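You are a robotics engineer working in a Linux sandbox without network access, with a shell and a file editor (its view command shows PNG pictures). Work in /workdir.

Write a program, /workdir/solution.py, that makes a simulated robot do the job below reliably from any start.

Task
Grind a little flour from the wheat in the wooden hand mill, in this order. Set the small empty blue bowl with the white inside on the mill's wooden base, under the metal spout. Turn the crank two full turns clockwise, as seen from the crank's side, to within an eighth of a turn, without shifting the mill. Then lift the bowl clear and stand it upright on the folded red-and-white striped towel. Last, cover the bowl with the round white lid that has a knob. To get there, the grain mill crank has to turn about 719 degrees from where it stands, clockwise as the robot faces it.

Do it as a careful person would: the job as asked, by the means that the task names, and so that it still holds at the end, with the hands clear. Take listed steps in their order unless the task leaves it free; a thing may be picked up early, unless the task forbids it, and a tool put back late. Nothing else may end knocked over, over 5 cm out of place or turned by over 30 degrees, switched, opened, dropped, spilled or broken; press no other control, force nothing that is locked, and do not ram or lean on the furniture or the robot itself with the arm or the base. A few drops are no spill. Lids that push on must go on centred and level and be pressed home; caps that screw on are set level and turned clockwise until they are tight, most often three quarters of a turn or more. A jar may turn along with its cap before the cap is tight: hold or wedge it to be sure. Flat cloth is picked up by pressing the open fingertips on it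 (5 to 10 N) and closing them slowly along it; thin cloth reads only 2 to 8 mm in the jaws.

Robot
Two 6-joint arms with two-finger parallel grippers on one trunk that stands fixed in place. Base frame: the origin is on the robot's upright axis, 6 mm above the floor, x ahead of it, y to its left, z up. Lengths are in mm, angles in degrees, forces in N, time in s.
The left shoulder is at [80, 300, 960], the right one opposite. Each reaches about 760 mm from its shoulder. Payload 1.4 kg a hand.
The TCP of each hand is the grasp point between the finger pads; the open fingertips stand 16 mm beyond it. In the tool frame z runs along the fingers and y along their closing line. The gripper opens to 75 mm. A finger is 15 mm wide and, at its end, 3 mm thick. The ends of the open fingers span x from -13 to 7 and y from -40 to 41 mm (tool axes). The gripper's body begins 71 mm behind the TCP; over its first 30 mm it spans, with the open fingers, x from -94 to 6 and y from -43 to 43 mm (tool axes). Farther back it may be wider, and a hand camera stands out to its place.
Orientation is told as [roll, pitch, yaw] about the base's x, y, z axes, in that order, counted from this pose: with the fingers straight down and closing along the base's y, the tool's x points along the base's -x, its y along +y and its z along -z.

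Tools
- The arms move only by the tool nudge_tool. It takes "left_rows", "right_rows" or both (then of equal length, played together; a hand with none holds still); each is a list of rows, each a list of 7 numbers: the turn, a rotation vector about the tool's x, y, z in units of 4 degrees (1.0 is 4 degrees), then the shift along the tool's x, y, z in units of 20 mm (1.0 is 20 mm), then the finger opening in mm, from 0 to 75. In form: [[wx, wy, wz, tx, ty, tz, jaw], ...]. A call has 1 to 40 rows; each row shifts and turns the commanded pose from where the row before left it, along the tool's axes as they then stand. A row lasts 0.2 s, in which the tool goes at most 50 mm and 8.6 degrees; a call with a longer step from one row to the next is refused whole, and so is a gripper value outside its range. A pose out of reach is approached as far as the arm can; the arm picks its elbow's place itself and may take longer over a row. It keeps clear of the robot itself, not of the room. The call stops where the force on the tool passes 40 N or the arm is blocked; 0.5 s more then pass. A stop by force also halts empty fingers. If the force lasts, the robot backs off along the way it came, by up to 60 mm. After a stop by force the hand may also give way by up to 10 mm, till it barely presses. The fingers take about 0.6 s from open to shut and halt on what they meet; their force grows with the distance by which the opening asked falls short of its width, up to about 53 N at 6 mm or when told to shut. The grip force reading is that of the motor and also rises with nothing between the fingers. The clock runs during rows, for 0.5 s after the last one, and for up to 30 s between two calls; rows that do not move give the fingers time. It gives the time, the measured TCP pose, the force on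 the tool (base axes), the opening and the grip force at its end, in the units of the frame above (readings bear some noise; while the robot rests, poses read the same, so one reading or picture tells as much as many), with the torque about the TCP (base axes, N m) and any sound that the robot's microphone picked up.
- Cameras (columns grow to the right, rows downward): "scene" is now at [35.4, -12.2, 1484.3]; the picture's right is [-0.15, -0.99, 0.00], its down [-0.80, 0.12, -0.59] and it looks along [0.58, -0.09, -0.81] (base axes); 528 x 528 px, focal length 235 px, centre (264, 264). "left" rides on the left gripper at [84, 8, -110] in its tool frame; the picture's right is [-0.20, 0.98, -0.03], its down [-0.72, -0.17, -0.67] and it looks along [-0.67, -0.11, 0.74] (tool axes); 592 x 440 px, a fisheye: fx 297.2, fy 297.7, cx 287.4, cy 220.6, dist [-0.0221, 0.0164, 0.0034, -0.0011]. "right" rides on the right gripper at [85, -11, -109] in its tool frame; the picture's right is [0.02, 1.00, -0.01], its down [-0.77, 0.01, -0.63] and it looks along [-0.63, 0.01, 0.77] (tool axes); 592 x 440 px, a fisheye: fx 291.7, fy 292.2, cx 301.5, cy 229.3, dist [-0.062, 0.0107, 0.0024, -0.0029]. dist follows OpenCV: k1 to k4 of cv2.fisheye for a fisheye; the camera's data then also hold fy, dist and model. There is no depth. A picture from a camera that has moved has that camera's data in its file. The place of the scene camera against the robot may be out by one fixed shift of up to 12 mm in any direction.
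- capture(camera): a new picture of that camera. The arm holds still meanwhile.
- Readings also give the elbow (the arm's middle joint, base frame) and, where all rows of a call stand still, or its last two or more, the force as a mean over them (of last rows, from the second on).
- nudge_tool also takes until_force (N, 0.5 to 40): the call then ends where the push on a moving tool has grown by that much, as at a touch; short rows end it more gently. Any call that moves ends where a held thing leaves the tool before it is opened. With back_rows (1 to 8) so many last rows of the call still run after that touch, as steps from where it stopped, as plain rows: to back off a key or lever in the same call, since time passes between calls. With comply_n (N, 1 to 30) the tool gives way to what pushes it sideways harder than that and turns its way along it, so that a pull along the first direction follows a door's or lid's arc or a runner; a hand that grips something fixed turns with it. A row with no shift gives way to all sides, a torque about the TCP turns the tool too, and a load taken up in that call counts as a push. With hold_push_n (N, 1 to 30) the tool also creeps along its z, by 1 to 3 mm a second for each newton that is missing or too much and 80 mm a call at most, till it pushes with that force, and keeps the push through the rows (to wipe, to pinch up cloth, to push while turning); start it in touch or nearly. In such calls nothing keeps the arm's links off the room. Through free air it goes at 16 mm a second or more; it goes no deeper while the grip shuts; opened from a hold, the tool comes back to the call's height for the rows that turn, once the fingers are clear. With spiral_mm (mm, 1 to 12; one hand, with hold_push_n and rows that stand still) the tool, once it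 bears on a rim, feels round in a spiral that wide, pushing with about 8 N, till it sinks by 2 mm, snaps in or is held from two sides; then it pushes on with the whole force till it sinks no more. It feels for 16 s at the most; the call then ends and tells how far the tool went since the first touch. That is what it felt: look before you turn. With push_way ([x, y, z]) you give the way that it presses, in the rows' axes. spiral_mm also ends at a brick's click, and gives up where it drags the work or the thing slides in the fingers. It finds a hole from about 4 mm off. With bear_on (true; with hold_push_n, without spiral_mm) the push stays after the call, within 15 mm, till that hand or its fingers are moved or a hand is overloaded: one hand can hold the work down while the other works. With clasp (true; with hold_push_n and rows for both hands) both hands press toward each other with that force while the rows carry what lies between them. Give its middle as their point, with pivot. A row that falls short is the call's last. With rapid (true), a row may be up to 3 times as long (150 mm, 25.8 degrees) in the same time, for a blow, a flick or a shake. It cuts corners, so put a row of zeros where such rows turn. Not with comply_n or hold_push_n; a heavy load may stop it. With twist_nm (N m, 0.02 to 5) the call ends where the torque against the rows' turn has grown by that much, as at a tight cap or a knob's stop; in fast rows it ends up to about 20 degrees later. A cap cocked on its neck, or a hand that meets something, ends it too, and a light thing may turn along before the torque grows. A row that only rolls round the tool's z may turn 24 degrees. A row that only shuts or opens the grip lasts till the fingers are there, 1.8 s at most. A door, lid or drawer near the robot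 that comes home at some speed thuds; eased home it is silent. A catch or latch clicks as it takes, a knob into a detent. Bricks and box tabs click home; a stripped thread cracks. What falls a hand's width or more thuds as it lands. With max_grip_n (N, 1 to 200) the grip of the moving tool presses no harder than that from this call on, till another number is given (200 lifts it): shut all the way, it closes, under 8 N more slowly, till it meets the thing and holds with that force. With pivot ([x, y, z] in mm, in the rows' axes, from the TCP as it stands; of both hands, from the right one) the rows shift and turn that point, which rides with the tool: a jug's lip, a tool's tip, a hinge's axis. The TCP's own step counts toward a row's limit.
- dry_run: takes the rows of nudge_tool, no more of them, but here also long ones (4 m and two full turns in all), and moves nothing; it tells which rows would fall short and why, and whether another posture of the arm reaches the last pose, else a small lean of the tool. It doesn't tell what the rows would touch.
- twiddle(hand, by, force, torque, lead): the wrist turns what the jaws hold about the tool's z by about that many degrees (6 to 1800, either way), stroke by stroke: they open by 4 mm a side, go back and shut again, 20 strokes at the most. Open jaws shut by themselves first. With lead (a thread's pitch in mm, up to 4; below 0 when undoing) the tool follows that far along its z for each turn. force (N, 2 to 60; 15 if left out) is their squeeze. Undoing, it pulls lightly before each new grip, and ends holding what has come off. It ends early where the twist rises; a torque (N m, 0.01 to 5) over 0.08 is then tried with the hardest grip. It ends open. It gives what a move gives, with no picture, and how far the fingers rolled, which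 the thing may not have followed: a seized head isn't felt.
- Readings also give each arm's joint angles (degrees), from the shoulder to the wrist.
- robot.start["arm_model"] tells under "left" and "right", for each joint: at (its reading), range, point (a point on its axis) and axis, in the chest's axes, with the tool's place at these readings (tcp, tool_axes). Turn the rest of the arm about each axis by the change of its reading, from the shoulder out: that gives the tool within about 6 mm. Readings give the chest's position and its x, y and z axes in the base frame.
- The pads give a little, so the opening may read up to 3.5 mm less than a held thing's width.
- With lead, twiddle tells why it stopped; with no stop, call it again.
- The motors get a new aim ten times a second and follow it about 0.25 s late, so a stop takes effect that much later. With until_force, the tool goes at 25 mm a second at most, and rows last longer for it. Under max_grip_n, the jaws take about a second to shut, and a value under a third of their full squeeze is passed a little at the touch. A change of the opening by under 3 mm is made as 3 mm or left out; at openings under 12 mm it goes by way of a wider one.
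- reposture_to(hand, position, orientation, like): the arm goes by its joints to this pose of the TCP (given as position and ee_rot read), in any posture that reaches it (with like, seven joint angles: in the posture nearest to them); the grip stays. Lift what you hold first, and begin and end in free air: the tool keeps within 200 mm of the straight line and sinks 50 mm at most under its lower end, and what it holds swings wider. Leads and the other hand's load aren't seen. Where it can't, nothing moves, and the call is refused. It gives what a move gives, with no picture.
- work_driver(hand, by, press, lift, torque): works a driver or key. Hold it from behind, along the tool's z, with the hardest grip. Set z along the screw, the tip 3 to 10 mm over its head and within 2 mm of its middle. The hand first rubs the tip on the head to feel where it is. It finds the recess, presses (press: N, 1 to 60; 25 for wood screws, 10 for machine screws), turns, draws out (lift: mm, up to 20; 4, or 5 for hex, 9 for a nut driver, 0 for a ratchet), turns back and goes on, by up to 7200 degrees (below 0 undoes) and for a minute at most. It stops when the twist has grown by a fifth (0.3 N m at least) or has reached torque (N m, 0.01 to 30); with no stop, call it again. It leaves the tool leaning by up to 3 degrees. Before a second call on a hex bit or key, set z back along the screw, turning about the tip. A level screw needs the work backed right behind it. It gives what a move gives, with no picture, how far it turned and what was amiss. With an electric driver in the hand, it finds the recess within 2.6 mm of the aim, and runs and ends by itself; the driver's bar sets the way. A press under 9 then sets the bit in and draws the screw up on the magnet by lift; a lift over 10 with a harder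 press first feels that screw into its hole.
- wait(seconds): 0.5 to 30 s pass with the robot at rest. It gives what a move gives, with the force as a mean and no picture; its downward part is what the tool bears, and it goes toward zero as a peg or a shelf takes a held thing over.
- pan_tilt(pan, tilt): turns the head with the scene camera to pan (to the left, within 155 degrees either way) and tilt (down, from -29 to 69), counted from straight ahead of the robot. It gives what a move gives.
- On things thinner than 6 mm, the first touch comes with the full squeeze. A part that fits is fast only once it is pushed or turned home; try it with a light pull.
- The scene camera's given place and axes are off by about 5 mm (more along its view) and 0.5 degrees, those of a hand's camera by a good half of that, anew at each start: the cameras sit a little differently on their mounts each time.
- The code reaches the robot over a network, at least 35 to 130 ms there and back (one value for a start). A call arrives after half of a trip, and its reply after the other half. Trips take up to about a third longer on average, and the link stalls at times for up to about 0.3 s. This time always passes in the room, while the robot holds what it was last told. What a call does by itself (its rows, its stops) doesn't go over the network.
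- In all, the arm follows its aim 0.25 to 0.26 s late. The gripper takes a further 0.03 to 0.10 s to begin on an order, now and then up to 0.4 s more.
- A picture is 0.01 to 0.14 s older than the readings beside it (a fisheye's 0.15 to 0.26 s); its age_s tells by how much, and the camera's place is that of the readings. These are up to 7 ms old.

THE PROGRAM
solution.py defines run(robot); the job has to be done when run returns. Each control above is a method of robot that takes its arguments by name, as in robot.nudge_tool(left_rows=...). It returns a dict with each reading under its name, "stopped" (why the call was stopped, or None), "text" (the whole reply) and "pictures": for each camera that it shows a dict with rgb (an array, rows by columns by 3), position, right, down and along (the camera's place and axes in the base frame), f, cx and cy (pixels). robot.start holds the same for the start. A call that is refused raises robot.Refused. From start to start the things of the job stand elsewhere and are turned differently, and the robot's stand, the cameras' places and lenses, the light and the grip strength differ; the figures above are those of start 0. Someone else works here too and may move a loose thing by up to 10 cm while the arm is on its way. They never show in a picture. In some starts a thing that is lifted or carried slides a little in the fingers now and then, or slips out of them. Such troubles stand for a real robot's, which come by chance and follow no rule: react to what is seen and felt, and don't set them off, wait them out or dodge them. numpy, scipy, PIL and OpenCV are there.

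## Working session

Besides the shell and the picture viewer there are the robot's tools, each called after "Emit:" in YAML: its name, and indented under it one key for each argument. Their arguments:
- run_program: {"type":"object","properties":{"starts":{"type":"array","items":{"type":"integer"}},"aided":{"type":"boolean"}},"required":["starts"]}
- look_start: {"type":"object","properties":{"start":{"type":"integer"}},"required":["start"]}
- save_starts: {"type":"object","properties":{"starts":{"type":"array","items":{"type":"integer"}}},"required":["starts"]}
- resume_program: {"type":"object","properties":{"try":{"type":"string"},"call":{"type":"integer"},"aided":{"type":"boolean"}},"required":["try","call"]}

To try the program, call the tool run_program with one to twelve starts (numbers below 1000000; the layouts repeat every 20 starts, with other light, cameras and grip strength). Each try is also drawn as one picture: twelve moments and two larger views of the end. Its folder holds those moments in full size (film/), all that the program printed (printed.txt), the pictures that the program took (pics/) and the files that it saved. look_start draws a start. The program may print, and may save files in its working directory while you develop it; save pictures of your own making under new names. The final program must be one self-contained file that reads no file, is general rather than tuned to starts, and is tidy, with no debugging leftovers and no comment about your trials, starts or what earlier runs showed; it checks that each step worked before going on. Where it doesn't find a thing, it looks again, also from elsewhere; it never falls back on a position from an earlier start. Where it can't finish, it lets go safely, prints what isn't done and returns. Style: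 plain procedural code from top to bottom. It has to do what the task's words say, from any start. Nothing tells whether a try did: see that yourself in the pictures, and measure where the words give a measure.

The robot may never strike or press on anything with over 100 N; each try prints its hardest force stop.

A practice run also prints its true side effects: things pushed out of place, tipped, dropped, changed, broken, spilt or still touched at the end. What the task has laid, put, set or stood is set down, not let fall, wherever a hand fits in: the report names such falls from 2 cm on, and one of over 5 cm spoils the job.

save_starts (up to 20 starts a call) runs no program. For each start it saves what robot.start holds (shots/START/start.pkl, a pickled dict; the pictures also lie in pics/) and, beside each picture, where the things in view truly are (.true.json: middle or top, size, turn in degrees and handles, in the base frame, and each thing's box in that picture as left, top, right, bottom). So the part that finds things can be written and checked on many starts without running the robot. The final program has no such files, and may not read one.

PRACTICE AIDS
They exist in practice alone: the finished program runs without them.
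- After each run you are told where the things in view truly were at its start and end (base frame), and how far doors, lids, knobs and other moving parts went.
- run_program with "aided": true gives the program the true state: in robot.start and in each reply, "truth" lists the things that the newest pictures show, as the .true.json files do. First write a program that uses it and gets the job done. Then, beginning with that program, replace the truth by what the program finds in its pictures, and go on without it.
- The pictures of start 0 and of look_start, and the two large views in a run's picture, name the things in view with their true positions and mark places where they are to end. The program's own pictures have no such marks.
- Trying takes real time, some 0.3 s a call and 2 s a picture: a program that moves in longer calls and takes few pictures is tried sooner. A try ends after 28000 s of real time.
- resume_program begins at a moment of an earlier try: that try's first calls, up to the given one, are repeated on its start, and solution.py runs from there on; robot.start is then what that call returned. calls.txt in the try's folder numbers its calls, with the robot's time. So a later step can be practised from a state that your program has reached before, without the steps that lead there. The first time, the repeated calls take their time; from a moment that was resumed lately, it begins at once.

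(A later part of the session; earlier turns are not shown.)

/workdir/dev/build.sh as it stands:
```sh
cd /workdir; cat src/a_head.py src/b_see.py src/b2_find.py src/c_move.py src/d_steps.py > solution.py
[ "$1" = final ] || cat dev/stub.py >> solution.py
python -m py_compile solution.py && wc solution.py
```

Emit:
run_program:
  starts: [32000,32108,32215,32314]
  aided: true

```text
start 32000: the program ran to its end; ended at 525 s after 248 calls; force stops 0; side effects: none; picture: runs/024_start32000/film.png
truly, at the start (base frame, mm): prep bowl middle [455.0, -54.0, 859.0], turned 75.0 degrees; grain mill's tray top [567.0, -159.0, 858.0], turned 177.0 degrees; grain mill crank middle [464.0, -310.0, 972.0], turned to 0.7 degrees (shut 0.0, open 360.0); folded tea towel middle [604.0, 2.0, 842.0]; cereal dispenser lid middle [484.0, 170.0, 855.0], turned 4.0 degrees; rolling pin middle [420.0, -289.0, 682.0], turned -92.0 degrees; grain mill middle [564.0, -214.0, 956.0], turned 177.0 degrees; baking tool drawer middle [587.0, 210.0, 677.0], slid to 0.0 (shut 0.0, open 373.0); orange half middle [703.0, 382.0, 857.0], turned 108.0 degrees; side plate middle [715.0, 347.0, 845.0], turned 108.0 degrees; rolling pin drawer middle [524.0, -433.0, 676.0], slid to 39.4 (shut 0.0, open 373.0); orange half middle [726.0, 313.0, 857.0], turned 108.0 degrees; juice glass middle [700.0, 166.0, 874.0], turned 136.0 degrees; cutting board middle [557.0, -240.0, 665.0], turned -93.0 degrees; walnut middle [769.0, 70.0, 853.0], turned -133.0 degrees
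truly, at the end (base frame, mm): prep bowl middle [610.0, 8.0, 868.0], turned 82.0 degrees; grain mill's tray top [567.0, -159.0, 858.0], turned 177.0 degrees; grain mill crank middle [464.0, -310.0, 976.0], turned to 716.5 degrees (shut 0.0, open 360.0); folded tea towel middle [604.0, 2.0, 841.0]; cereal dispenser lid middle [611.0, 7.0, 912.0], turned -8.0 degrees; grain mill middle [564.0, -214.0, 956.0], turned 177.0 degrees
truly, parts that move: grain mill crank turns from 0 (shut) to 360 (open) degrees: 0.7 at the start, 0.7 to 716.5 on the way, 716.5 at the end; baking tool drawer slides from 0 (shut) to 373 (open) mm: 0 at the start, 0 to 0 on the way, 0 at the end; rolling pin drawer slides from 0 (shut) to 373 (open) mm: 39.4 at the start, 39.4 to 39.4 on the way, 39.4 at the end; cookie cutter drawer slides from 0 (shut) to 373 (open) mm: 55.5 at the start, 55.5 to 55.5 on the way, 55.5 at the end
The flour is ground, and the bowl stands covered on the towel. 248 calls 130 s cpu

start 32108: the program ran to its end; ended at 410 s after 171 calls; force stops 0; side effects: none; picture: runs/024_start32108/film.png
truly, at the start (base frame, mm): prep bowl middle [486.0, 154.0, 910.0], turned 89.0 degrees; grain mill's tray top [585.0, 44.0, 909.0], turned -158.0 degrees; grain mill crank middle [555.0, -147.0, 1030.0], turned to 0.6 degrees (shut 0.0, open 360.0); folded tea towel middle [636.0, 217.0, 893.0]; cereal dispenser lid middle [496.0, 392.0, 907.0], turned 86.0 degrees; rolling pin middle [450.0, -188.0, 724.0], turned -86.0 degrees; rolling pin drawer middle [574.0, -327.0, 718.0], slid to 67.4 (shut 0.0, open 393.0); cutting board middle [588.0, -122.0, 707.0], turned -87.0 degrees; baking tool drawer middle [596.0, 355.0, 719.0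], slid to 0.0 (shut 0.0, open 393.0); grain mill middle [607.0, -10.0, 1013.0], turned -158.0 degrees; juice glass middle [686.0, 447.0, 932.0], turned 121.0 degrees
truly, at the end (base frame, mm): prep bowl middle [631.0, 299.0, 917.0], turned 116.0 degrees; grain mill's tray top [585.0, 44.0, 909.0], turned -158.0 degrees; grain mill crank middle [554.0, -146.0, 1040.0], turned to 709.0 degrees (shut 0.0, open 360.0); folded tea towel middle [637.0, 217.0, 893.0]; cereal dispenser lid middle [496.0, 392.0, 907.0], turned 86.0 degrees; rolling pin middle [450.0, -188.0, 724.0], turned -86.0 degrees
truly, parts that move: grain mill crank turns from 0 (shut) to 360 (open) degrees: 0.6 at the start, 0.6 to 709 on the way, 709 at the end; rolling pin drawer slides from 0 (shut) to 393 (open) mm: 67.4 at the start, 67.4 to 67.4 on the way, 67.4 at the end; baking tool drawer slides from 0 (shut) to 393 (open) mm: 0 at the start, 0 to 0 on the way, 0 at the end
Not done: standing the bowl on the towel, and covering it. 171 calls 124 s cpu

start 32215: the program ran to its end; ended at 527 s after 217 calls; force stops 1, the hardest at 40 N; side effects: folded towel was pushed out of place; picture: runs/024_start32215/film.png
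truly, at the start (base frame, mm): prep bowl middle [460.0, -236.0, 1009.0], turned 72.0 degrees; grain mill's tray top [580.0, -370.0, 1008.0], turned 177.0 degrees; grain mill crank middle [460.0, -546.0, 1142.0], turned to 0.6 degrees (shut 0.0, open 360.0); folded tea towel middle [659.0, -196.0, 990.0]; cereal dispenser lid middle [492.0, -81.0, 1006.0], turned 64.0 degrees; grain mill middle [576.0, -434.0, 1123.0], turned 177.0 degrees; spatula middle [548.0, 186.0, 783.0], turned -7.0 degrees; spatula middle [539.0, 116.0, 783.0], turned -6.0 degrees; pastry brush middle [518.0, 54.0, 784.0], turned -8.0 degrees; whisk middle [542.0, -16.0, 804.0], turned -7.0 degrees
truly, at the end (base frame, mm): prep bowl middle [740.0, -145.0, 1021.0], turned 112.0 degrees; grain mill's tray top [580.0, -370.0, 1008.0], turned 177.0 degrees; grain mill crank middle [460.0, -546.0, 1147.0], turned to 715.5 degrees (shut 0.0, open 360.0); folded tea towel middle [735.0, -167.0, 989.0]; cereal dispenser lid middle [492.0, -81.0, 1006.0], turned 64.0 degrees; grain mill middle [576.0, -434.0, 1123.0], turned 177.0 degrees
truly, parts that move: grain mill crank turns from 0 (shut) to 360 (open) degrees: 0.6 at the start, 0.6 to 715.5 on the way, 715.5 at the end; baking tool drawer slides from 0 (shut) to 434 (open) mm: 86.2 at the start, 86.2 to 86.2 on the way, 86.2 at the end; rolling pin drawer slides from 0 (shut) to 434 (open) mm: 0 at the start, 0 to 0 on the way, 0 at the end
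Not done: standing the bowl on the towel, and covering it. 217 calls 184 s cpu

start 32314: the program ran to its end; ended at 741 s after 280 calls; force stops 0; side effects: none; picture: runs/024_start32314/film.png
truly, at the start (base frame, mm): prep bowl middle [485.0, 60.0, 972.0], turned 77.0 degrees; grain mill's tray top [582.0, -71.0, 972.0], turned 177.0 degrees; grain mill crank middle [467.0, -242.0, 1101.0], turned to 0.6 degrees (shut 0.0, open 360.0); folded tea towel middle [667.0, 108.0, 954.0]; cereal dispenser lid middle [545.0, 345.0, 969.0], turned 17.0 degrees; whisk middle [571.0, 363.0, 772.0], turned -4.0 degrees; wooden spoon middle [570.0, 299.0, 752.0], turned -4.0 degrees; baking tool drawer middle [578.0, 364.0, 768.0], slid to 57.8 (shut 0.0, open 420.0); rolling pin drawer middle [515.0, -360.0, 767.0], slid to 66.3 (shut 0.0, open 420.0); pastry brush middle [545.0, 429.0, 754.0], turned -5.0 degrees; rolling pin middle [396.0, -193.0, 772.0], turned -94.0 degrees; grain mill middle [579.0, -134.0, 1082.0], turned 177.0 degrees; juice glass middle [734.0, 283.0, 992.0], turned 118.0 degrees; spatula middle [562.0, 490.0, 753.0], turned -4.0 degrees
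truly, at the end (base frame, mm): prep bowl middle [655.0, 124.0, 984.0], turned 73.0 degrees; grain mill's tray top [582.0, -71.0, 972.0], turned 177.0 degrees; grain mill crank middle [467.0, -241.0, 1111.0], turned to 708.9 degrees (shut 0.0, open 360.0); folded tea towel middle [666.0, 108.0, 953.0]; cereal dispenser lid middle [767.0, 59.0, 992.0], turned -26.0 degrees; rolling pin middle [396.0, -193.0, 772.0], turned -94.0 degrees; grain mill middle [579.0, -134.0, 1082.0], turned 177.0 degrees; rolling pin drawer middle [515.0, -360.0, 767.0], slid to 66.3 (shut 0.0, open 420.0)
truly, parts that move: grain mill crank turns from 0 (shut) to 360 (open) degrees: 0.6 at the start, 0.6 to 708.9 on the way, 708.9 at the end; baking tool drawer slides from 0 (shut) to 420 (open) mm: 57.8 at the start, 57.8 to 57.8 on the way, 57.8 at the end; rolling pin drawer slides from 0 (shut) to 420 (open) mm: 66.3 at the start, 66.3 to 66.3 on the way, 66.3 at the end
Not done: covering the bowl. 280 calls 301 s cpu
```

```bash
cd /workdir && sh dev/build.sh final; for r in 32000 32108 32215 32314; do echo == $r; grep -v "look .* crank\|stroke\|^crank\| approach\| lower\|cost" runs/024_start$r/trace.txt | sed 's/ r \[[^]]*\]//; s/ [0-9.]*s$//; s/ s [0-9.]* crank [^ ]* [^ ]*//; s/  */ /g' | cut -c1-190; done
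```

```text
 1053  6453 49566 solution.py
== 32000
[0@5] scene True bowl 1.16 [-1. 0. 1.] lid 1.36 [2. 3. 2.] towel 1.18 [2. 1. 1.] mill 0.88 [1. 2. 4.] 49
DISPLACED bowl [-36.7 31.3 0. ]
 [1@8] look right bowl True all 0.64, bowl 0.08, bowl 0.11, bowl 0.91 d [-4.5 6.7 1.2]
 [2@12] look right bowl True all 0.96, bowl 0.91 d [-1.6 -0.4 3.2]
 @16 grip True 5.9 [ 2.1 0.4 -0.2] [ 0.5 -1. -0. ]
 [3@23] look right mill True bowl 0.61, all 0.86, mill 0.79 d [ 2.7 -1.4 -0.1] | rel err [-2. -0.4 -0.7] lean 3/4
 [4@27] look right mill True bowl 0.58, bowl 0.58, bowl 0.53, all 0.76, mill 0.57, mill 0.57, mill 0.58 d [-0.2 -0.3 -0. ] | rel err [ 0.6 -0.7 -0.5] lean 0/2
[5@38] scene True bowl 1.17 [2. 1. 0.] lid 1.35 [2. 3. 2.] towel 1.22 [1. 1. 1.] mill 0.87 [3. 1. 1.] 9
[16@113] scene True bowl 1.11 [1. 1. 0.] lid 1.35 [2. 3. 2.] towel 1.22 [1. 2. 1.] mill 0.87 [3. 1. 1.] 9
 [17@116] look right bowl True all 0.90, bowl 0.91 d [-0.6 -3.1 0. ]
 [18@120] look right bowl True all 0.77, bowl 0.74 d [-1.5 3. -0. ]
 @124 grip True 5.3 [ 3. -2.7 -1. ] [-0.1 -1. -0.6]
DISPLACED towel [-61. -36.1 0. ]
 [19@130] look right towel False bowl 0.64, all 0.75, towel 0.17, towel 0.18, towel 0.18 d [0. 0. 0.] | rel err [60.3 39.2 0.8] lean 5/4
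[20@146] scene True bowl 1.14 [2. 0. 0.] lid 1.35 [2. 3. 2.] towel 0.96 [ 2. -45. 1.] mill 0.84 [3. 1. 1.] 9
 [21@149] look right bowl True all 0.95, bowl 0.93 d [ 1. -0.9 -0. ]
 [22@153] look right bowl True all 0.83, bowl 0.78 d [-0.7 1.1 0.3]
 @157 grip True 6.2 [ 2.4 -2.9 -0.6] [-0.3 -1.1 -0.1]
 [23@163] look right towel True bowl 0.73, all 0.96, towel 0.80 d [-3.7 -1.2 -0.2] | rel err [-6.8 44.1 1.9] lean 5/5
 [24@166] look right towel True bowl 0.70, all 0.99, towel 0.81 d [1.3 0.2 0.3] | rel err [-4.8 43.5 2.4] lean 1/1
[25@179] scene True bowl 1.17 [ 3. -0. -0.] lid 1.35 [2. 3. 2.] towel 0.97 [ 1. -12. 1.] mill 0.92 [3. 1. 1.] 9
 [26@182] look right bowl True all 0.93, bowl 0.99 d [ 5.3 -2.9 0.3]
 [27@185] look right bowl True all 0.91, bowl 0.86 d [-2. 0.4 0.1]
 @189 grip True 7.6 [ 3.1 -2.8 -3.9] [-0.7 -1.1 -0.1]
 [28@197] look right towel True bowl 0.72, all 0.92, towel 0.52, towel 0.76 d [-3.8 3.1 -2.3] | rel err [-2.1 1.2 0. ] lean 3/4
 [29@202] look right towel True bowl 0.71, all 0.99, towel 0.91 d [ 0.5 -1.2 1. ] | rel err [-3. -1.2 0.5] lean 3/2
[30@214] scene True bowl 1.04 [2. 2. 1.] lid 1.35 [2. 3. 2.] towel 1.09 [1. 1. 1.] mill 0.94 [2. 1. 1.] 9
DISPLACED lid [-4.5 70.6 0. ]
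 [31@217] look left lid False all 0.63, lid 0.18, lid 0.19, lid 0.20 d [0. 0. 0.]
[32@219] scene True bowl 1.04 [2. 2. 1.] lid 1.7 [2. 3. 2.] towel 1.07 [1. 1. 1.] mill 0.93 [2. 1. 1.] 23
 [33@222] look left lid True all 0.94, lid 1.33 d [-1.4 4.4 -0.3]
 [34@225] look left lid True all 0.90, lid 1.29 d [-0.1 -0.3 -0.4]
 @229 grip True 28.0 [ 2.4 -1. -0.2] [-0.3 -1.1 -0. ]
DISPLACED bowl [ 20.3 -34.2 0. ]
 [35@236] look left bowl True lid 0.61, all 0.70, bowl 0.17, bowl 0.17, bowl 0.92 d [ 0.1 -1.6 -5.2] | rel err [-1.9 2.4 0.6] lean 5/5
 [36@239] look left bowl True lid 0.55, lid 0.54, lid 0.54, all 0.90, bowl 0.77 d [ 1.2 -3.3 -0.2] | rel err [ 1.4 -0.1 -0.1] lean 1/0
[37@248] scene True bowl None [ 5. -2. -1.] lid 1.48 [ 3. 1. -1.] towel None [1. 1. 1.] mill 0.93 [3. 1. 1.] 5
The flour is ground, and the bowl stands covered on the towel.
== 32108
[0@5] scene True bowl 1.26 [-5. 2. 7.] lid 1.48 [-3. 6. 6.] towel 1.38 [1. 4. 6.] mill 0.97 [-2. 1. 6.] 51
DISPLACED bowl [ 1. -48.6 0. ]
 [1@8] look left bowl True all 0.65, bowl 0.09, bowl 0.10, bowl 0.91 d [-9.7 3.7 4.8]
 [2@13] look left bowl True all 0.79, bowl 0.86 d [ 0.1 -1.2 -1.3]
 @18 grip True 4.8 [ 0.9 -1.4 -1.7] [-0.2 -0.3 0. ]
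 [3@24] look left mill True bowl 0.71, all 0.68, mill 0.74 d [2.9 1.4 0. ] | rel err [-1.1 3.2 2.8] lean 2/2
 [4@27] look left mill True bowl 0.66, all 0.75, mill 0.78 d [-1.3 -3. -2.1] | rel err [-2.4 0.9 2.6] lean 1/1
[5@40] scene True bowl 1.23 [-4. 0. 7.] lid 1.49 [-3. 6. 6.] towel 1.41 [-1. 3. 6.] mill 0.95 [-3. 0. 6.] 9
[16@115] scene True bowl 1.2 [-3. 0. 7.] lid 1.48 [-3. 6. 6.] towel 1.41 [-1. 4. 6.] mill 0.94 [-3. 1. 6.] 9
 [17@118] look left bowl True all 0.85, bowl 1.00 d [-0.3 0. 2.6]
 [18@121] look left bowl True all 0.83, bowl 0.95 d [-0.5 -0.9 -1.2]
 @124 grip True 4.3 [-0. -4. -1.6] [-0.7 0.1 -0.2]
DISPLACED towel [-13.9 76.7 0. ]
 [19@130] look left towel True bowl 0.71, all 0.71, towel 0.31, towel 0.32, towel 0.32 d [ 1.6 1.3 -0.5] | rel err [ 13.9 -77.6 3.5] lean 2/3
 [20@135] look left towel True bowl 0.73, all 0.75, towel 0.32, towel 0.32, towel 0.33 d [-0.1 1.5 0.8] | rel err [ 8.9 -72.6 8.9] lean 5/5
[21@147] scene True bowl 0.91 [2. 3. 2.] lid 1.49 [-3. 6. 6.] towel 0.92 [-14. 52. 6.] mill 0.99 [-3. 1. 6.] 23
 [22@151] look left bowl False all 0.64, bowl 0.23, bowl 0.24, bowl 0.25 d [0. 0. 0.]
[23@153] scene True bowl 0.91 [-8. 2. 10.] lid 1.49 [-3. 6. 6.] towel 0.94 [-15. 52. 6.] mill 0.99 [-3. 1. 6.] 23
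 [24@157] look left bowl False all 0.61, bowl 0.26, bowl 0.33, bowl 0.33 d [0. 0. 0.]
[25@159] scene True bowl 0.9 [-6. -1. 10.] lid 1.48 [-3. 6. 6.] towel 0.93 [-14. 52. 6.] mill 0.99 [-3. 1. 6.] 23
 [26@163] look left bowl False all 0.62, bowl 0.28, bowl 0.30, bowl 0.30 d [0. 0. 0.]
[27@165] scene True bowl 0.91 [-5. -1. 10.] lid 1.49 [-3. 6. 6.] towel 0.93 [-14. 52. 6.] mill 0.99 [-3. 1. 6.] 23
 [28@169] look left bowl False all 0.62, bowl 0.28, bowl 0.31, bowl 0.31 d [0. 0. 0.]
[29@171] scene True bowl 0.92 [-6. -1. 10.] lid 1.48 [-3. 6. 6.] towel 0.92 [-15. 52. 6.] mill 0.99 [-4. 1. 6.] 23
Not done: standing the bowl on the towel, and covering it.
== 32215
[0@5] scene True bowl 1.25 [10. -2. 4.] lid 1.4 [12. -0. 3.] towel 1.37 [13. -2. 3.] mill 0.82 [12. -4. 3.] 51
DISPLACED bowl [-32.8 74.3 0. ]
 [1@8] look right bowl False all 0.58, all 0.44, all 0.43, bowl 0.07, bowl 0.15, bowl 0.16 d [0. 0. 0.]
[2@11] scene True bowl 1.21 [10. -2. 4.] lid 1.34 [12. -0. 3.] towel 1.34 [13. -2. 3.] mill 0.81 [11. -4. 3.] 23
 [3@14] look right bowl True all 0.92, bowl 0.89 d [ 0.1 -3.3 4.7]
 [4@18] look right bowl True all 0.89, bowl 0.83 d [ 0.7 1.1 -0. ]
 @21 grip True 8.6 [ 2.6 -0.6 -1.6] [-0.4 -0.2 -0.1]
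 [5@26] look right mill True bowl 0.65, all 0.96, mill 0.77 d [ 0.8 2.9 -2.9] | rel err [-0.3 3.2 0.3] lean 2/3
 [6@29] look right mill True bowl 0.64, all 0.83, mill 0.77 d [-0.5 -2.1 0.5] | rel err [-0.5 1. 1.1] lean 0/2
[7@39] scene True bowl 1.14 [11. -5. 3.] lid 1.42 [12. -0. 3.] towel 1.39 [13. -2. 3.] mill 0.8 [11. -4. 3.] 9
[18@115] scene True bowl 1.12 [11. -5. 3.] lid 1.43 [12. -0. 3.] towel 1.39 [13. -2. 3.] mill 0.8 [10. -4. 3.] 9
 [19@118] look right bowl True all 0.97, bowl 0.73 d [-0.6 2.5 -0.6]
 [20@122] look right bowl True all 0.81, bowl 0.65 d [ 0.8 2. -0.3]
 @127 grip True 6.8 [ 0.2 -2.9 -4.2] [-0.4 0.1 -0.3]
DISPLACED towel [78.7 59. 0. ]
 [21@132] look right towel True bowl 0.52, bowl 0.53, bowl 0.52, all 0.51, all 0.51, all 0.55, towel 0.26, towel 0.27, towel 0.28 d [ 3.1 5. -0.2] | rel err [-82.7 -50.5 6. ] lean 15/13
 [22@135] look right towel True bowl 0.54, bowl 0.52, bowl 0.54, all 0.65, towel 0.64 d [-5. 8.1 13.8] | rel err [-94.2 -41. 18.3] lean 16/14
 [23@138] look right towel True bowl 0.60, all 0.51, all 0.53, all 0.56, towel 0.56, towel 0.56, towel 0.56 d [12.7 -3.2 -4.1] | rel err [-83.3 -47.7 14.2] lean 12/10
 [24@143] look right towel True bowl 0.63, all 0.52, all 0.50, all 0.46, towel 0.57, towel 0.55, towel 0.55 d [ 1.3 -2. 1. ] | rel err [-82.3 -49.8 16.3] lean 11/9
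[25@158] scene True bowl 0.92 [12. -1. 4.] lid 1.43 [12. -0. 3.] towel 1.33 [13. -2. 3.] mill 0.85 [11. -4. 3.] 23
 [26@161] look right bowl True all 0.92, bowl 0.84 d [-11.2 -15.9 -17. ]
[27@163] scene True bowl 0.93 [10. -0. 5.] lid 1.43 [12. -0. 3.] towel 1.33 [13. -2. 3.] mill 0.85 [11. -4. 3.] 9
 [28@166] look right bowl True all 0.90, bowl 0.89 d [-3.6 -2.6 2.2]
 [29@172] look right bowl True all 0.76, bowl 0.82 d [5.5 8.3 2.5]
 [30@178] look right bowl True all 0.82, bowl 0.75 d [2.4 1.4 0.3]
 [31@184] look right bowl True all 0.90, bowl 0.91 d [-2.4 -3.9 -1.4]
 @190 grip True 5.2 [2.2 0.6 3.1] [-1. 3.2 0.5]
The right arm stopped: stopped in row 13 (right hand): the arm was blocked; the commanded pose is now the measured one
The right arm stopped: stopped in row 2 (right hand): the force on the tool passed its limit at 40 N (the readings are from after the stop); the commanded pose is now the measured one
The right arm stopped: stopped in row 36 (right hand): the arm was blocked; the commanded pose is now the measured one
[32@205] scene False bowl 0.89 [12. -2. 2.] lid 1.38 [12. -0. 3.] towel 1.39 [-63. -31. 3.] mill 0.89 [11. -4. 3.] 37
[33@209] scene False bowl 0.88 [11. -1. 2.] lid 1.37 [11. 1. 3.] towel 1.37 [-63. -31. 3.] mill 0.91 [ 9. -3. 3.] 23
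[34@213] scene False bowl 0.91 [13. -3. 2.] lid 1.37 [12. -1. 3.] towel 1.38 [-63. -31. 3.] mill 0.87 [11. -5. 3.] 23
[35@217] scene False bowl 0.9 [12. -1. 2.] lid 1.38 [12. -0. 3.] towel 1.37 [-63. -31. 3.] mill 0.91 [11. -4. 3.] 23
Not done: standing the bowl on the towel, and covering it.
== 32314
[0@5] scene True bowl 1.24 [5. 2. 9.] lid 1.42 [9. 6. 9.] towel 1.29 [10. 3. 9.] mill 0.93 [7. 0. 9.] 51
DISPLACED bowl [-57.2 27.7 0. ]
 [1@8] look right bowl True all 0.51, all 0.58, all 0.57, bowl 0.63 d [-42. 39.5 -24.1]
 [2@12] look right bowl True all 0.65, bowl 0.62 d [ 1.3 -8.2 14.8]
 [3@15] look right bowl True all 0.63, bowl 0.58, bowl 0.58, bowl 0.58 d [-1.2 -6.2 2.8]
 @19 grip True 6.9 [3.5 2.4 4.3] [ 0.3 -1. -0.3]
 [4@25] look right mill False bowl 0.67, all 0.55, all 0.59, all 0.44, mill 0.08, mill 0.08, mill 0.08 d [0. 0. 0.] | rel err [-62.5 28.4 -2. ] lean 7/11
[5@39] scene True bowl 1.16 [4. 2. 9.] lid 1.42 [10. 6. 9.] towel 1.3 [11. 3. 9.] mill 0.95 [7. 1. 9.] 23
 [6@42] look right bowl True all 0.50, all 0.51, all 1.04, bowl 1.10 d [ 57.6 -42. 0.2]
 [7@45] look right bowl True all 0.84, bowl 0.94 d [ 0.3 0.1 -0.5]
 @49 grip True 6.0 [ 4.5 -1. 0.6] [-0.3 -0.6 -0.8]
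 [8@55] look right mill True bowl 0.61, all 0.86, mill 0.54, mill 0.54, mill 0.54 d [1.2 4.7 1.5] | rel err [ 1.1 -1. 0. ] lean 6/6
 [9@58] look right mill True bowl 0.62, all 0.86, mill 0.62 d [1.3 1.6 0.6] | rel err [ 1.4 -1.6 -0.5] lean 1/2
[10@66] scene True bowl 1.12 [7. 1. 9.] lid 1.42 [9. 6. 9.] towel 1.33 [10. 2. 9.] mill 0.92 [7. 1. 9.] 9
[21@141] scene True bowl 1.09 [6. 1. 9.] lid 1.42 [10. 6. 9.] towel 1.33 [9. 2. 9.] mill 0.91 [7. 1. 9.] 9
 [22@144] look left bowl True all 0.96, bowl 1.01 d [6.3 3.4 8.8]
 [23@147] look left bowl True all 0.79, bowl 0.77 d [-1.8 -2.7 -1.1]
 @152 grip True 8.1 [-0.7 -2.4 1.5] [-0.6 0.2 -0.1]
DISPLACED towel [-32. 33.4 0. ]
 [24@158] look left towel True bowl 0.58, bowl 0.57, bowl 0.58, all 0.71, towel 0.14, towel 0.50, towel 0.53 d [1.1 4.5 0.6] | rel err [ 10.9 -27.4 -5.7] lean 4/3
 [25@163] look left towel True bowl 0.62, all 0.75, towel 0.46, towel 0.53, towel 0.54 d [-1.3 -1.4 -0.7] | rel err [ 1.7 -24.9 -1.1] lean 5/6
 [26@166] look left towel True bowl 0.59, bowl 0.59, bowl 0.59, all 0.95, towel 0.59, towel 0.59, towel 0.76 d [ 1. 1.6 -0.4] | rel err [-3.5 3.2 0.2] lean 2/1
 [27@169] look left towel True bowl 0.64, all 1.06, towel 0.90 d [-1. 1.3 0.4] | rel err [-5.6 1.9 1.4] lean 1/1
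[28@180] scene True bowl 1.04 [14. 5. 5.] lid 1.42 [9. 6. 9.] towel 1.22 [9. 2. 9.] mill 0.95 [7. 1. 9.] 9
DISPLACED lid [ 44.3 -17.3 0. ]
 [29@183] look left lid True all 0.45, all 0.47, all 0.61, lid 0.90 d [ 44.9 -18.1 2.1]
 [30@187] look left lid True all 0.73, lid 0.96 d [ 2.1 1.6 -0.2]
 @191 grip True 31.8 [ 0. 0.4 -1.5] [ 0.1 -0.1 0.3]
DISPLACED bowl [26.2 23.3 0. ]
 [31@196] look left bowl True lid 0.69, all 0.48, all 0.49, all 0.61, bowl 0.93 d [ 3.7 48.8 4.2] | rel err [12.2 4.5 3.7] lean 5/4
 [32@199] look left bowl True lid 0.68, all 0.52, all 0.51, all 0.52, bowl 0.71 d [-11.1 -5.9 -0.6] | rel err [-0.9 -0.1 3.1] lean 1/1
 [33@203] look left bowl True lid 0.70, all 0.37, all 0.36, all 0.52, bowl 0.41, bowl 0.41, bowl 0.42 d [-23.1 -6.4 13.1] | rel err [-24.3 -3.4 16.5] lean 3/3
 [34@207] look left bowl True lid 0.69, all 0.46, all 0.53, all 0.41, bowl 0.31, bowl 0.31, bowl 0.31 d [-2.9 -2.6 -2.8] | rel err [-25.1 -5.9 12.6] lean 4/7
[35@219] scene True bowl None [39. 28. 6.] lid 1.15 [12. 3. 7.] towel None [8. 2. 9.] mill 0.95 [7. 1. 9.] 5
 [36@222] look left bowl True all 0.68, bowl 0.46, bowl 0.47, bowl 0.47 d [ -2.7 -13.7 -13.4]
 [37@225] look left bowl True all 0.64, bowl 0.48, bowl 0.41, bowl 0.37 d [-0.6 -1.2 -0.6]
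 @230 grip False 42.0 [ 5.8 -2.3 24.6] [ -2.1 -11.1 -1.2]
[38@234] scene True bowl None [39. 24. 13.] lid 1.16 [ 0. -0. 16.] towel None [8. 2. 9.] mill 0.95 [7. 1. 9.] 19
 [39@237] look left bowl False all 0.52, all 0.52, all 0.51, bowl 0.25, bowl 0.37, bowl 0.37 d [0. 0. 0.]
[40@239] scene True bowl None [39. 24. 13.] lid 1.17 [ 0. 0. 16.] towel None [8. 2. 9.] mill 0.95 [7. 1. 9.] 19
 [41@242] look left bowl False all 0.53, all 0.53, all 0.50, bowl 0.18, bowl 0.37, bowl 0.37 d [0. 0. 0.]
[42@244] scene True bowl None [39. 24. 13.] lid 1.16 [ 0. -0. 16.] towel None [8. 2. 9.] mill 0.96 [7. 1. 9.] 19
 [43@248] look left bowl True all 0.56, all 0.53, all 0.49, bowl 0.49, bowl 0.51, bowl 0.52 d [ 1.1 -1.9 1.6]
 [44@251] look left bowl True all 0.51, all 0.51, all 0.50, bowl 0.42, bowl 0.53, bowl 0.53 d [-7.8 0.8 1.3]
 [45@254] look left bowl True all 0.58, all 0.65, bowl 0.74 d [-0.8 -2.9 0.7]
 @259 grip False 41.7 [ 2.6 -2.4 15. ] [-2.8 -8.2 -0.2]
[46@263] scene True bowl 1.02 [9. 1. 8.] lid 1.68 [-41. 74. -4.] towel 1.03 [7. 2. 9.] mill 0.95 [6. 1. 9.] 23
 [47@266] look left lid False all 0.60, all 0.59, all 0.59, lid 0.22, lid 0.30, lid 0.28 d [0. 0. 0.]
[48@268] scene False bowl None [9. 1. 8.] lid 1.12 [-41. 74. -4.] towel None [7. 2. 9.] mill 0.95 [7. 1. 9.] 19
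[49@272] scene False bowl None [9. 1. 8.] lid 1.09 [-41. 74. -4.] towel None [7. 2. 9.] mill 0.96 [5. 1. 9.] 19
[50@276] scene False bowl None [9. 1. 8.] lid 1.13 [-41. 74. -4.] towel None [7. 2. 9.] mill 0.96 [7. 1. 9.] 19
[51@280] scene False bowl None [9. 1. 8.] lid 1.12 [-41. 74. -4.] towel None [7. 2. 9.] mill 0.95 [6. 1. 9.] 19
Not done: covering the bowl.
```

```bash
cd /workdir && wc -l src/* && cat src/a_head.py src/b_see.py
```

```text
  215 src/a_head.py
  230 src/b2_find.py
   82 src/b_see.py
  227 src/c_move.py
  299 src/d_steps.py
 1053 total
"""Grinds flour in the hand mill, then stands the bowl on the towel and covers it.

Lengths are in mm and angles in degrees. A pose is a pair (position, axes). The things
are described at a nominal size; the size of this workplace is measured on the mill.
"""
from itertools import product
from operator import itemgetter
from types import SimpleNamespace

import cv2
import numpy as np
from scipy.linalg import block_diag
from scipy.spatial.transform import Rotation

UP = np.array([0.0, 0.0, 1.0])
FLAT = np.array([1.0, 1.0, 0.0])
FINGERS_DOWN = np.diag([-1.0, 1.0, -1.0])

# The arms. Joints: swing, shoulder, elbow, wrist pitch, wrist yaw, roll.
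ARM_BASE = {"left": np.array([60.0, 300.0, 960.0]), "right": np.array([60.0, -300.0, 960.0])}
SHOULDER_OUT, UPPER_ARM, FOREARM, ELBOW_BEND, WRIST_LINK = 20.0, 264.0, 252.2, 13.76, 74.0
WRIST_TO_TCP = np.array([43.9, 0.0, 166.4])
JOINT_LOW = np.array([-140.0, -87.0, 24.0, -87.0, -87.0, -110.0])
JOINT_HIGH = np.array([140.0, 117.0, 174.0, 87.0, 87.0, 110.0])
MODEL_DOUBT = [8, 8, 8, 1, 1, 1, 2, 2, 2]  # of an arm's base (x, y, z) and of its joint readings

# Balls (x, y, z, radius) in the tool frame that cover one shut finger and the hand's body.
FINGER_BALLS = np.array([[-8, 1, 12, 5], [3, 1, 12, 5], [-22, 4, -10, 7], [0, 4, -10, 7],
                         [-40, 10, -35, 12], [-5, 10, -35, 12],
                         [-75, 14, -58, 15], [-40, 14, -58, 15], [-6, 14, -58, 15]], float)
BODY_BALLS = np.array([[-75, -28, -85, 20], [-75, 28, -85, 20], [-12, -28, -85, 20],
                       [-12, 28, -85, 20], [-44, 0, -115, 33], [-44, 0, -160, 35],
                       [35, 0, -116, 10]], float)

# How a part stands out from what lies around it, as weights on the change of L, a and b.
WOOD, BLACK, BROWN = (0.01, 0.05, 0.06), (-0.05, 0.0, -0.06), (-0.02, 0.08, 0.0)
RED, BLUE, WHITE, PLAIN = (0.0, 0.07, 0.0), (0.0, 0.03, -0.1), (0.06, 0.0, 0.03), (0.0, 0.0, 0.0)

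# The things, as convex parts: (colour, origin, axes, core, profile). A part's section is the
# rectangle of half sizes 'core' grown by a radius; its profile lists (height, radius) along its z.
# The mill's frame lies on the counter below the spout, x along the axle and away from the crank.
# The crank's frame lies on the axle, with the handle's middle on its -y axis.
STANDING = np.eye(3)
LYING = Rotation.from_euler("y", -90, degrees=True).as_matrix()
SLOPING = Rotation.from_euler("x", 69, degrees=True).as_matrix()
PARTS = {
    "mill": [(WOOD, (0, -60, 0), STANDING, (45.7, 85.9),
              [(0, 39), (5, 44.7), (18.4, 44.7), (23.4, 41)]),
             (None, (0, -120, 0), STANDING, (36, 26), [(23, 28), (40, 19), (113, 19)]),
             (BLACK, (0, -120, 0), STANDING, (43.2, 28.6), [(113.1, 21), (120, 21)]),
             (WOOD, (0, -120, 0), STANDING, (43.2, 28.6), [(120, 21), (183.5, 21)]),
             (BLACK, (0, -120, 0), STANDING, (43.2, 28.6), [(183.5, 21), (190.6, 21)]),
             (WOOD, (0, -120, 0), STANDING, (43.2, 28.6), [(190.6, 21), (197.7, 21)]),
             (WOOD, (0, -105, 0), STANDING, (0, 0), [(200, 22), (260.6, 60.5)]),
             (BLACK, (0, -120, 149), LYING, (0, 0), [(64, 23.7), (65.7, 23.7)]),
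             (PLAIN, (0, -10.7, 128.6), SLOPING, (16.3, 7.4), [(0, 0.5), (66, 0.5)])],
    "crank": [(BROWN, (0, -75, 0), LYING, (0, 0),
               [(-37, 6.6), (-14, 12.2), (4, 13), (18, 12.6), (28, 7.4)]),
              (BLACK, (0, -37.5, 0), LYING, (0, 37.5), [(-44.5, 8.2), (-39.3, 8.2)])],
    "towel": [(RED, (0, 0, 0), STANDING, (76.5, 71.5), [(3, 6), (8, 6), (12, 3)])],
    "bowl": [(BLUE, (0, 0, 0), STANDING, (0, 0),
              [(0, 29), (20, 48.3), (30, 52.4), (40, 55.5), (50, 58)]),
             (WHITE, (0, 0, 0), STANDING, (0, 0), [(50, 54.5)])],
    "lid": [(WHITE, (0, 0, 0), STANDING, (0, 0), [(5.7, 67.4), (10.8, 67.4), (19.4, 20)]),
            (WHITE, (0, 0, 0), STANDING, (0, 0), [(10.8, 67.4), (19.4, 20)]),
            (PLAIN, (0, 0, 0), STANDING, (0, 0), [(0, 60.7), (5.7, 60.7)]),
            (PLAIN, (0, 0, 0), STANDING, (0, 0), [(25.4, 7.7), (35.7, 15.6)]),
            (PLAIN, (0, 0, 0), STANDING, (0, 0), [(35.7, 15.6), (44, 12.5)])],
}
COUNTER_HEIGHT, FLOOR = 916.0, -6.0
CRANK_CENTRE, CRANK_RADIUS = (-122.0, -120.0, 149.0), 75.0
BOWL_WALL, BOWL_FLARE, KNOB_HEIGHT = 53.0, 13.0, 35.0

# A disc (centre, radius) on top of each thing, by whose colours it is told from the others,
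# and the agreement that its outline reaches when it is plainly seen by the scene camera.
PATCH = {"mill": ((0, -105, 262), 45), "towel": ((0, 0, 14), 55),
         "bowl": ((0, 0, 49), 45), "lid": ((0, 0, 13), 55)}
PLAINLY_SEEN = {"mill": 0.6, "towel": 0.85, "bowl": 0.9, "lid": 1.1}

# The supports: how high a load stands on each, and how far from its middle it may stand.
TOP = {"mill": 24.5, "towel": 10.0, "bowl": 51.0}
LEEWAY = {"mill": 16.0, "towel": 24.0, "bowl": 7.0}

# The grips: opening beforehand, force, widths that tell of a hold, places in the tool frame.
OPENING = {"bowl": 42.0, "lid": 66.0, "crank": 64.0}
SQUEEZE = {"bowl": 35.0, "lid": 35.0, "crank": 12.0}
GRIP_WIDTH = {"bowl": (1.2, 18.0), "lid": (18.0, 40.0), "crank": (17.0, 37.0)}
KNOB_IN_HAND, HANDLE_IN_HAND = np.array([-4.0, 0.0, 2.0]), np.array([-8.0, 0.0, -2.0])

# Where the hand stops to look, from afar and from near by, as (back, aside, up): on its way
# to grip a thing (None), or to set it on a support.
STAND_OFFS = {None: [(60, 0, 95), (15, 0, 50)], "mill": [(40, 50, 28), (0, 10, 20)],
              "towel": [(70, 0, 38), (35, 0, 28)], "bowl": [(35, 0, 55), (0, 0, 30)]}
RETREAT = (30, 0, 62)


# ---------------------------------------------------------------- geometry

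def turn(axis, angle):
    """Rotation matrices about a coordinate axis."""
    vector = np.multiply.outer(angle, np.eye(3)["xyz".index(axis)])
    return Rotation.from_rotvec(vector, degrees=True).as_matrix()


def rotation(vector):
    return Rotation.from_rotvec(vector, degrees=True).as_matrix()


def rotation_vector(axes):
    return Rotation.from_matrix(axes).as_rotvec(degrees=True)


def length(vectors):
    return np.linalg.norm(vectors, axis=-1)


def unit(vectors):
    return vectors / (length(vectors)[..., None] + 1e-9)


def lean_of(axes):
    """How far the z axis leans from the upright."""
    return np.degrees(np.arccos(np.clip(axes[..., 2, 2], -1, 1)))


def compose(frame, pose):
    """A pose that is given in a frame, in the base frame."""
    return frame[0] + frame[1] @ pose[0], frame[1] @ pose[1]


def relative(frame, pose):
    """A pose as seen from a frame."""
    return (pose[0] - frame[0]) @ frame[1], frame[1].T @ pose[1]


def point_of(job, name, local):
    """Where a point of a thing's nominal shape lies in the base frame."""
    position, axes = job.things[name]
    return position + job.scale * np.asarray(local, float) @ axes.T


def set_crank(job, angle):
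    """Notes the crank's angle, counted clockwise from where it points away from the spout."""
    job.crank = angle
    job.things["crank"] = (point_of(job, "mill", CRANK_CENTRE),
                           job.things["mill"][1] @ turn("x", angle))


def crank_angle(job, handle):
    """The angle, nearest to the noted one, at which the crank points toward a handle position."""
    _, y, z = (handle - point_of(job, "mill", CRANK_CENTRE)) @ job.things["mill"][1]
    return job.crank + (np.degrees(np.arctan2(-z, -y)) - job.crank + 180) % 360 - 180


def distance_to(job, names, points):
    """How far points lie outside the named things; negative within one."""
    least = np.full(points.shape[:-1], np.inf)
    for name in names:
        position, axes = job.things[name]
        nominal = (points - position) @ axes / job.scale
        for _, origin, part_axes, core, profile in PARTS[name]:
            x, y, z = np.moveaxis((nominal - origin) @ part_axes, -1, 0)
            x, y = np.abs(x) - core[0], np.abs(y) - core[1]
            heights, radii = np.transpose(profile)
            side = corner_distance(x, y) - np.interp(z, heights, radii)
            end = np.maximum(heights[0] - z, z - heights[-1])
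            least = np.minimum(least, corner_distance(side, end))
    return job.scale * least


def corner_distance(first, second):
    """The signed distance from a square corner, given those from its two faces."""
    return (np.hypot(np.maximum(first, 0), np.maximum(second, 0))
            + np.minimum(np.maximum(first, second), 0))


def forward(base, joints):
    """TCP positions, tool axes, and the shoulder, elbow and two wrist points."""
    q = np.atleast_2d(joints)
    swing = turn("z", q[:, 0])
    pitch = q[:, 1:4].sum(axis=1)
    points = [base + SHOULDER_OUT * swing[:, :, 0]]
    for link, angle in ((UPPER_ARM, q[:, 1]), (FOREARM, q[:, 1] + q[:, 2] - ELBOW_BEND),
                        (WRIST_LINK, pitch)):
        angle = np.radians(angle)[:, None]
        points.append(points[-1] + link * (swing[:, :, 0] * np.sin(angle) + UP * np.cos(angle)))
    axes = swing @ turn("y", pitch - 180) @ turn("x", -q[:, 4]) @ FINGERS_DOWN @ turn("z", q[:, 5])
    return points[-1] + axes @ WRIST_TO_TCP, axes, points


def inverse(base, position, axes):
    """Joint angles for tool poses; out of reach, the elbow comes out beyond its limit."""
    position = np.atleast_2d(position)
    axes = np.broadcast_to(axes, (len(position), 3, 3))
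    wrist = position - axes @ WRIST_TO_TCP - base
    swing = np.arctan2(wrist[:, 1], wrist[:, 0])
    local = turn("z", -np.degrees(swing)) @ axes
    pitch = np.arctan2(local[:, 0, 2], local[:, 2, 2]) % (2 * np.pi)
    yaw = np.arcsin(np.clip(-local[:, 1, 2], -1, 1))
    roll = np.arctan2(local[:, 1, 0], local[:, 1, 1])
    out = length(wrist * FLAT) - SHOULDER_OUT - WRIST_LINK * np.sin(pitch)
    high = wrist[:, 2] - WRIST_LINK * np.cos(pitch)
    cosine = (out ** 2 + high ** 2 - UPPER_ARM ** 2 - FOREARM ** 2) / (2 * UPPER_ARM * FOREARM)
    bend = np.arccos(np.clip(cosine, -1, 1))
    shoulder = np.arctan2(out, high) - np.arctan2(FOREARM * np.sin(bend),
                                                  UPPER_ARM + FOREARM * np.cos(bend))
    elbow = bend + np.radians(ELBOW_BEND)
    return np.degrees(np.stack([swing, shoulder, elbow, pitch - shoulder - elbow, yaw, roll], -1))


def slack(joints):
    """How far the joints stay from their nearest limit."""
    return np.minimum(joints - JOINT_LOW, JOINT_HIGH - joints).min(axis=-1)


# ---------------------------------------------------------------- cameras

def project(view, points):
    """Pixel coordinates of points in the base frame."""
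    x, y, z = np.moveaxis((points - view.eye) @ view.axes, -1, 0)
    if view.dist is None:
        gain = 1 / np.maximum(z, 1e-3)
    else:
        off_axis = np.hypot(x, y) + 1e-9
        angle = np.arctan2(off_axis, z)
        gain = angle * np.polyval(view.dist, np.minimum(angle, 1.4) ** 2) / off_axis
    return view.centre + view.focal * np.stack([x * gain, y * gain], axis=-1)


def sample(image, pixels):
    """Values of an image at rows of pixels; zero outside it."""
    return cv2.remap(image, pixels.astype(np.float32), None, cv2.INTER_LINEAR)


def blurred(image, width):
    return cv2.GaussianBlur(image, (0, 0), width)


def view_of(picture, covers=()):
    """A picture's camera, colours and edges; 'clear' is zero where convex covers hide the room."""
    axes = np.column_stack([picture["right"], picture["down"], picture["along"]])
    view = SimpleNamespace(
        eye=np.array(picture["position"], float), axes=Rotation.from_matrix(axes).as_matrix(),
        focal=np.array([picture["f"], picture.get("fy", picture["f"])]),
        centre=np.array([picture["cx"], picture["cy"]]) - 0.5, dist=None,
        lab=cv2.cvtColor(picture["rgb"].astype(np.float32) / 255, cv2.COLOR_RGB2Lab),
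        clear=np.ones(picture["rgb"].shape[:2], np.float32))
    if picture.get("model") == "fisheye":
        view.dist = [*picture["dist"][::-1], 1.0]
        rows, columns = np.indices(view.clear.shape)
        view.clear[np.hypot(columns - view.centre[0], rows - view.centre[1]) > view.focal[0]] = 0
    for corners in covers:
        hull = cv2.convexHull(project(view, corners).clip(-2000, 2000).astype(np.int32))
        cv2.fillConvexPoly(view.clear, hull, 0)
        cv2.polylines(view.clear, [hull], True, 0, 9)
    view.edges = edge_field(view)
    return view


def edge_field(view):
    """For each pixel, an edge's doubled direction, weighted by how it stands out locally."""
    colours = blurred(view.lab * np.float32([1, 1.5, 1.5]), 0.7)
    across, down = (cv2.Scharr(colours, -1, *order, scale=1 / 32) for order in ((1, 0), (0, 1)))
    doubled = ((down - 1j * across) ** 2).sum(axis=2)
    strength = np.sqrt(np.abs(doubled)) + 1e-3
    local = 0.3 * strength + 0.7 * blurred(strength, 3) + 1.5
    field = view.clear * doubled / strength / local
    return np.dstack([field.real, field.imag]).astype(np.float32)


def focus(view, blur):
    """Sets by about how many pixels a line may miss an edge and still agree with it."""
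    view.blur = float(blur)
    view.soft_edges = ((blurred(view.edges, blur) - blurred(view.edges, 2 * blur + 4))
                       * (0.7 + 0.28 * view.blur))
    view.soft_colours = np.dstack([blurred(view.lab, blur), view.clear])


def scene_view(job):
    return view_of(job.robot.capture(camera="scene")["pictures"]["scene"])


def hand_view(job, arm):
    """A view of the hand's camera, without the parts of the picture that the gripper hides."""
    job.reply = job.robot.wait(seconds=0.5)
    picture = job.robot.capture(camera=arm.name)["pictures"][arm.name]
    position, axes = read = read_pose(job, arm)
    half = job.reply[arm.name + "_width"] / 2
    sections = ((17, (-13, 8), (-1, 4)), (-50, (-90, 12), (-1, 29)), (-66, (-90, 12), (-1, 29)))
    finger = np.array([[x, half + y, z] for z, xs, ys in sections for x in xs for y in ys])
    body = list(product((-94, 10), (-70, 0, 70), (-58, -95, -150)))
    covers = [position + part @ axes.T for part in (finger, finger * [1, -1, 1], body)]
    view = view_of(picture, covers)
    view.eye, view.axes = compose(tool_pose(job, arm), relative(read, (view.eye, view.axes)))
    return view
```

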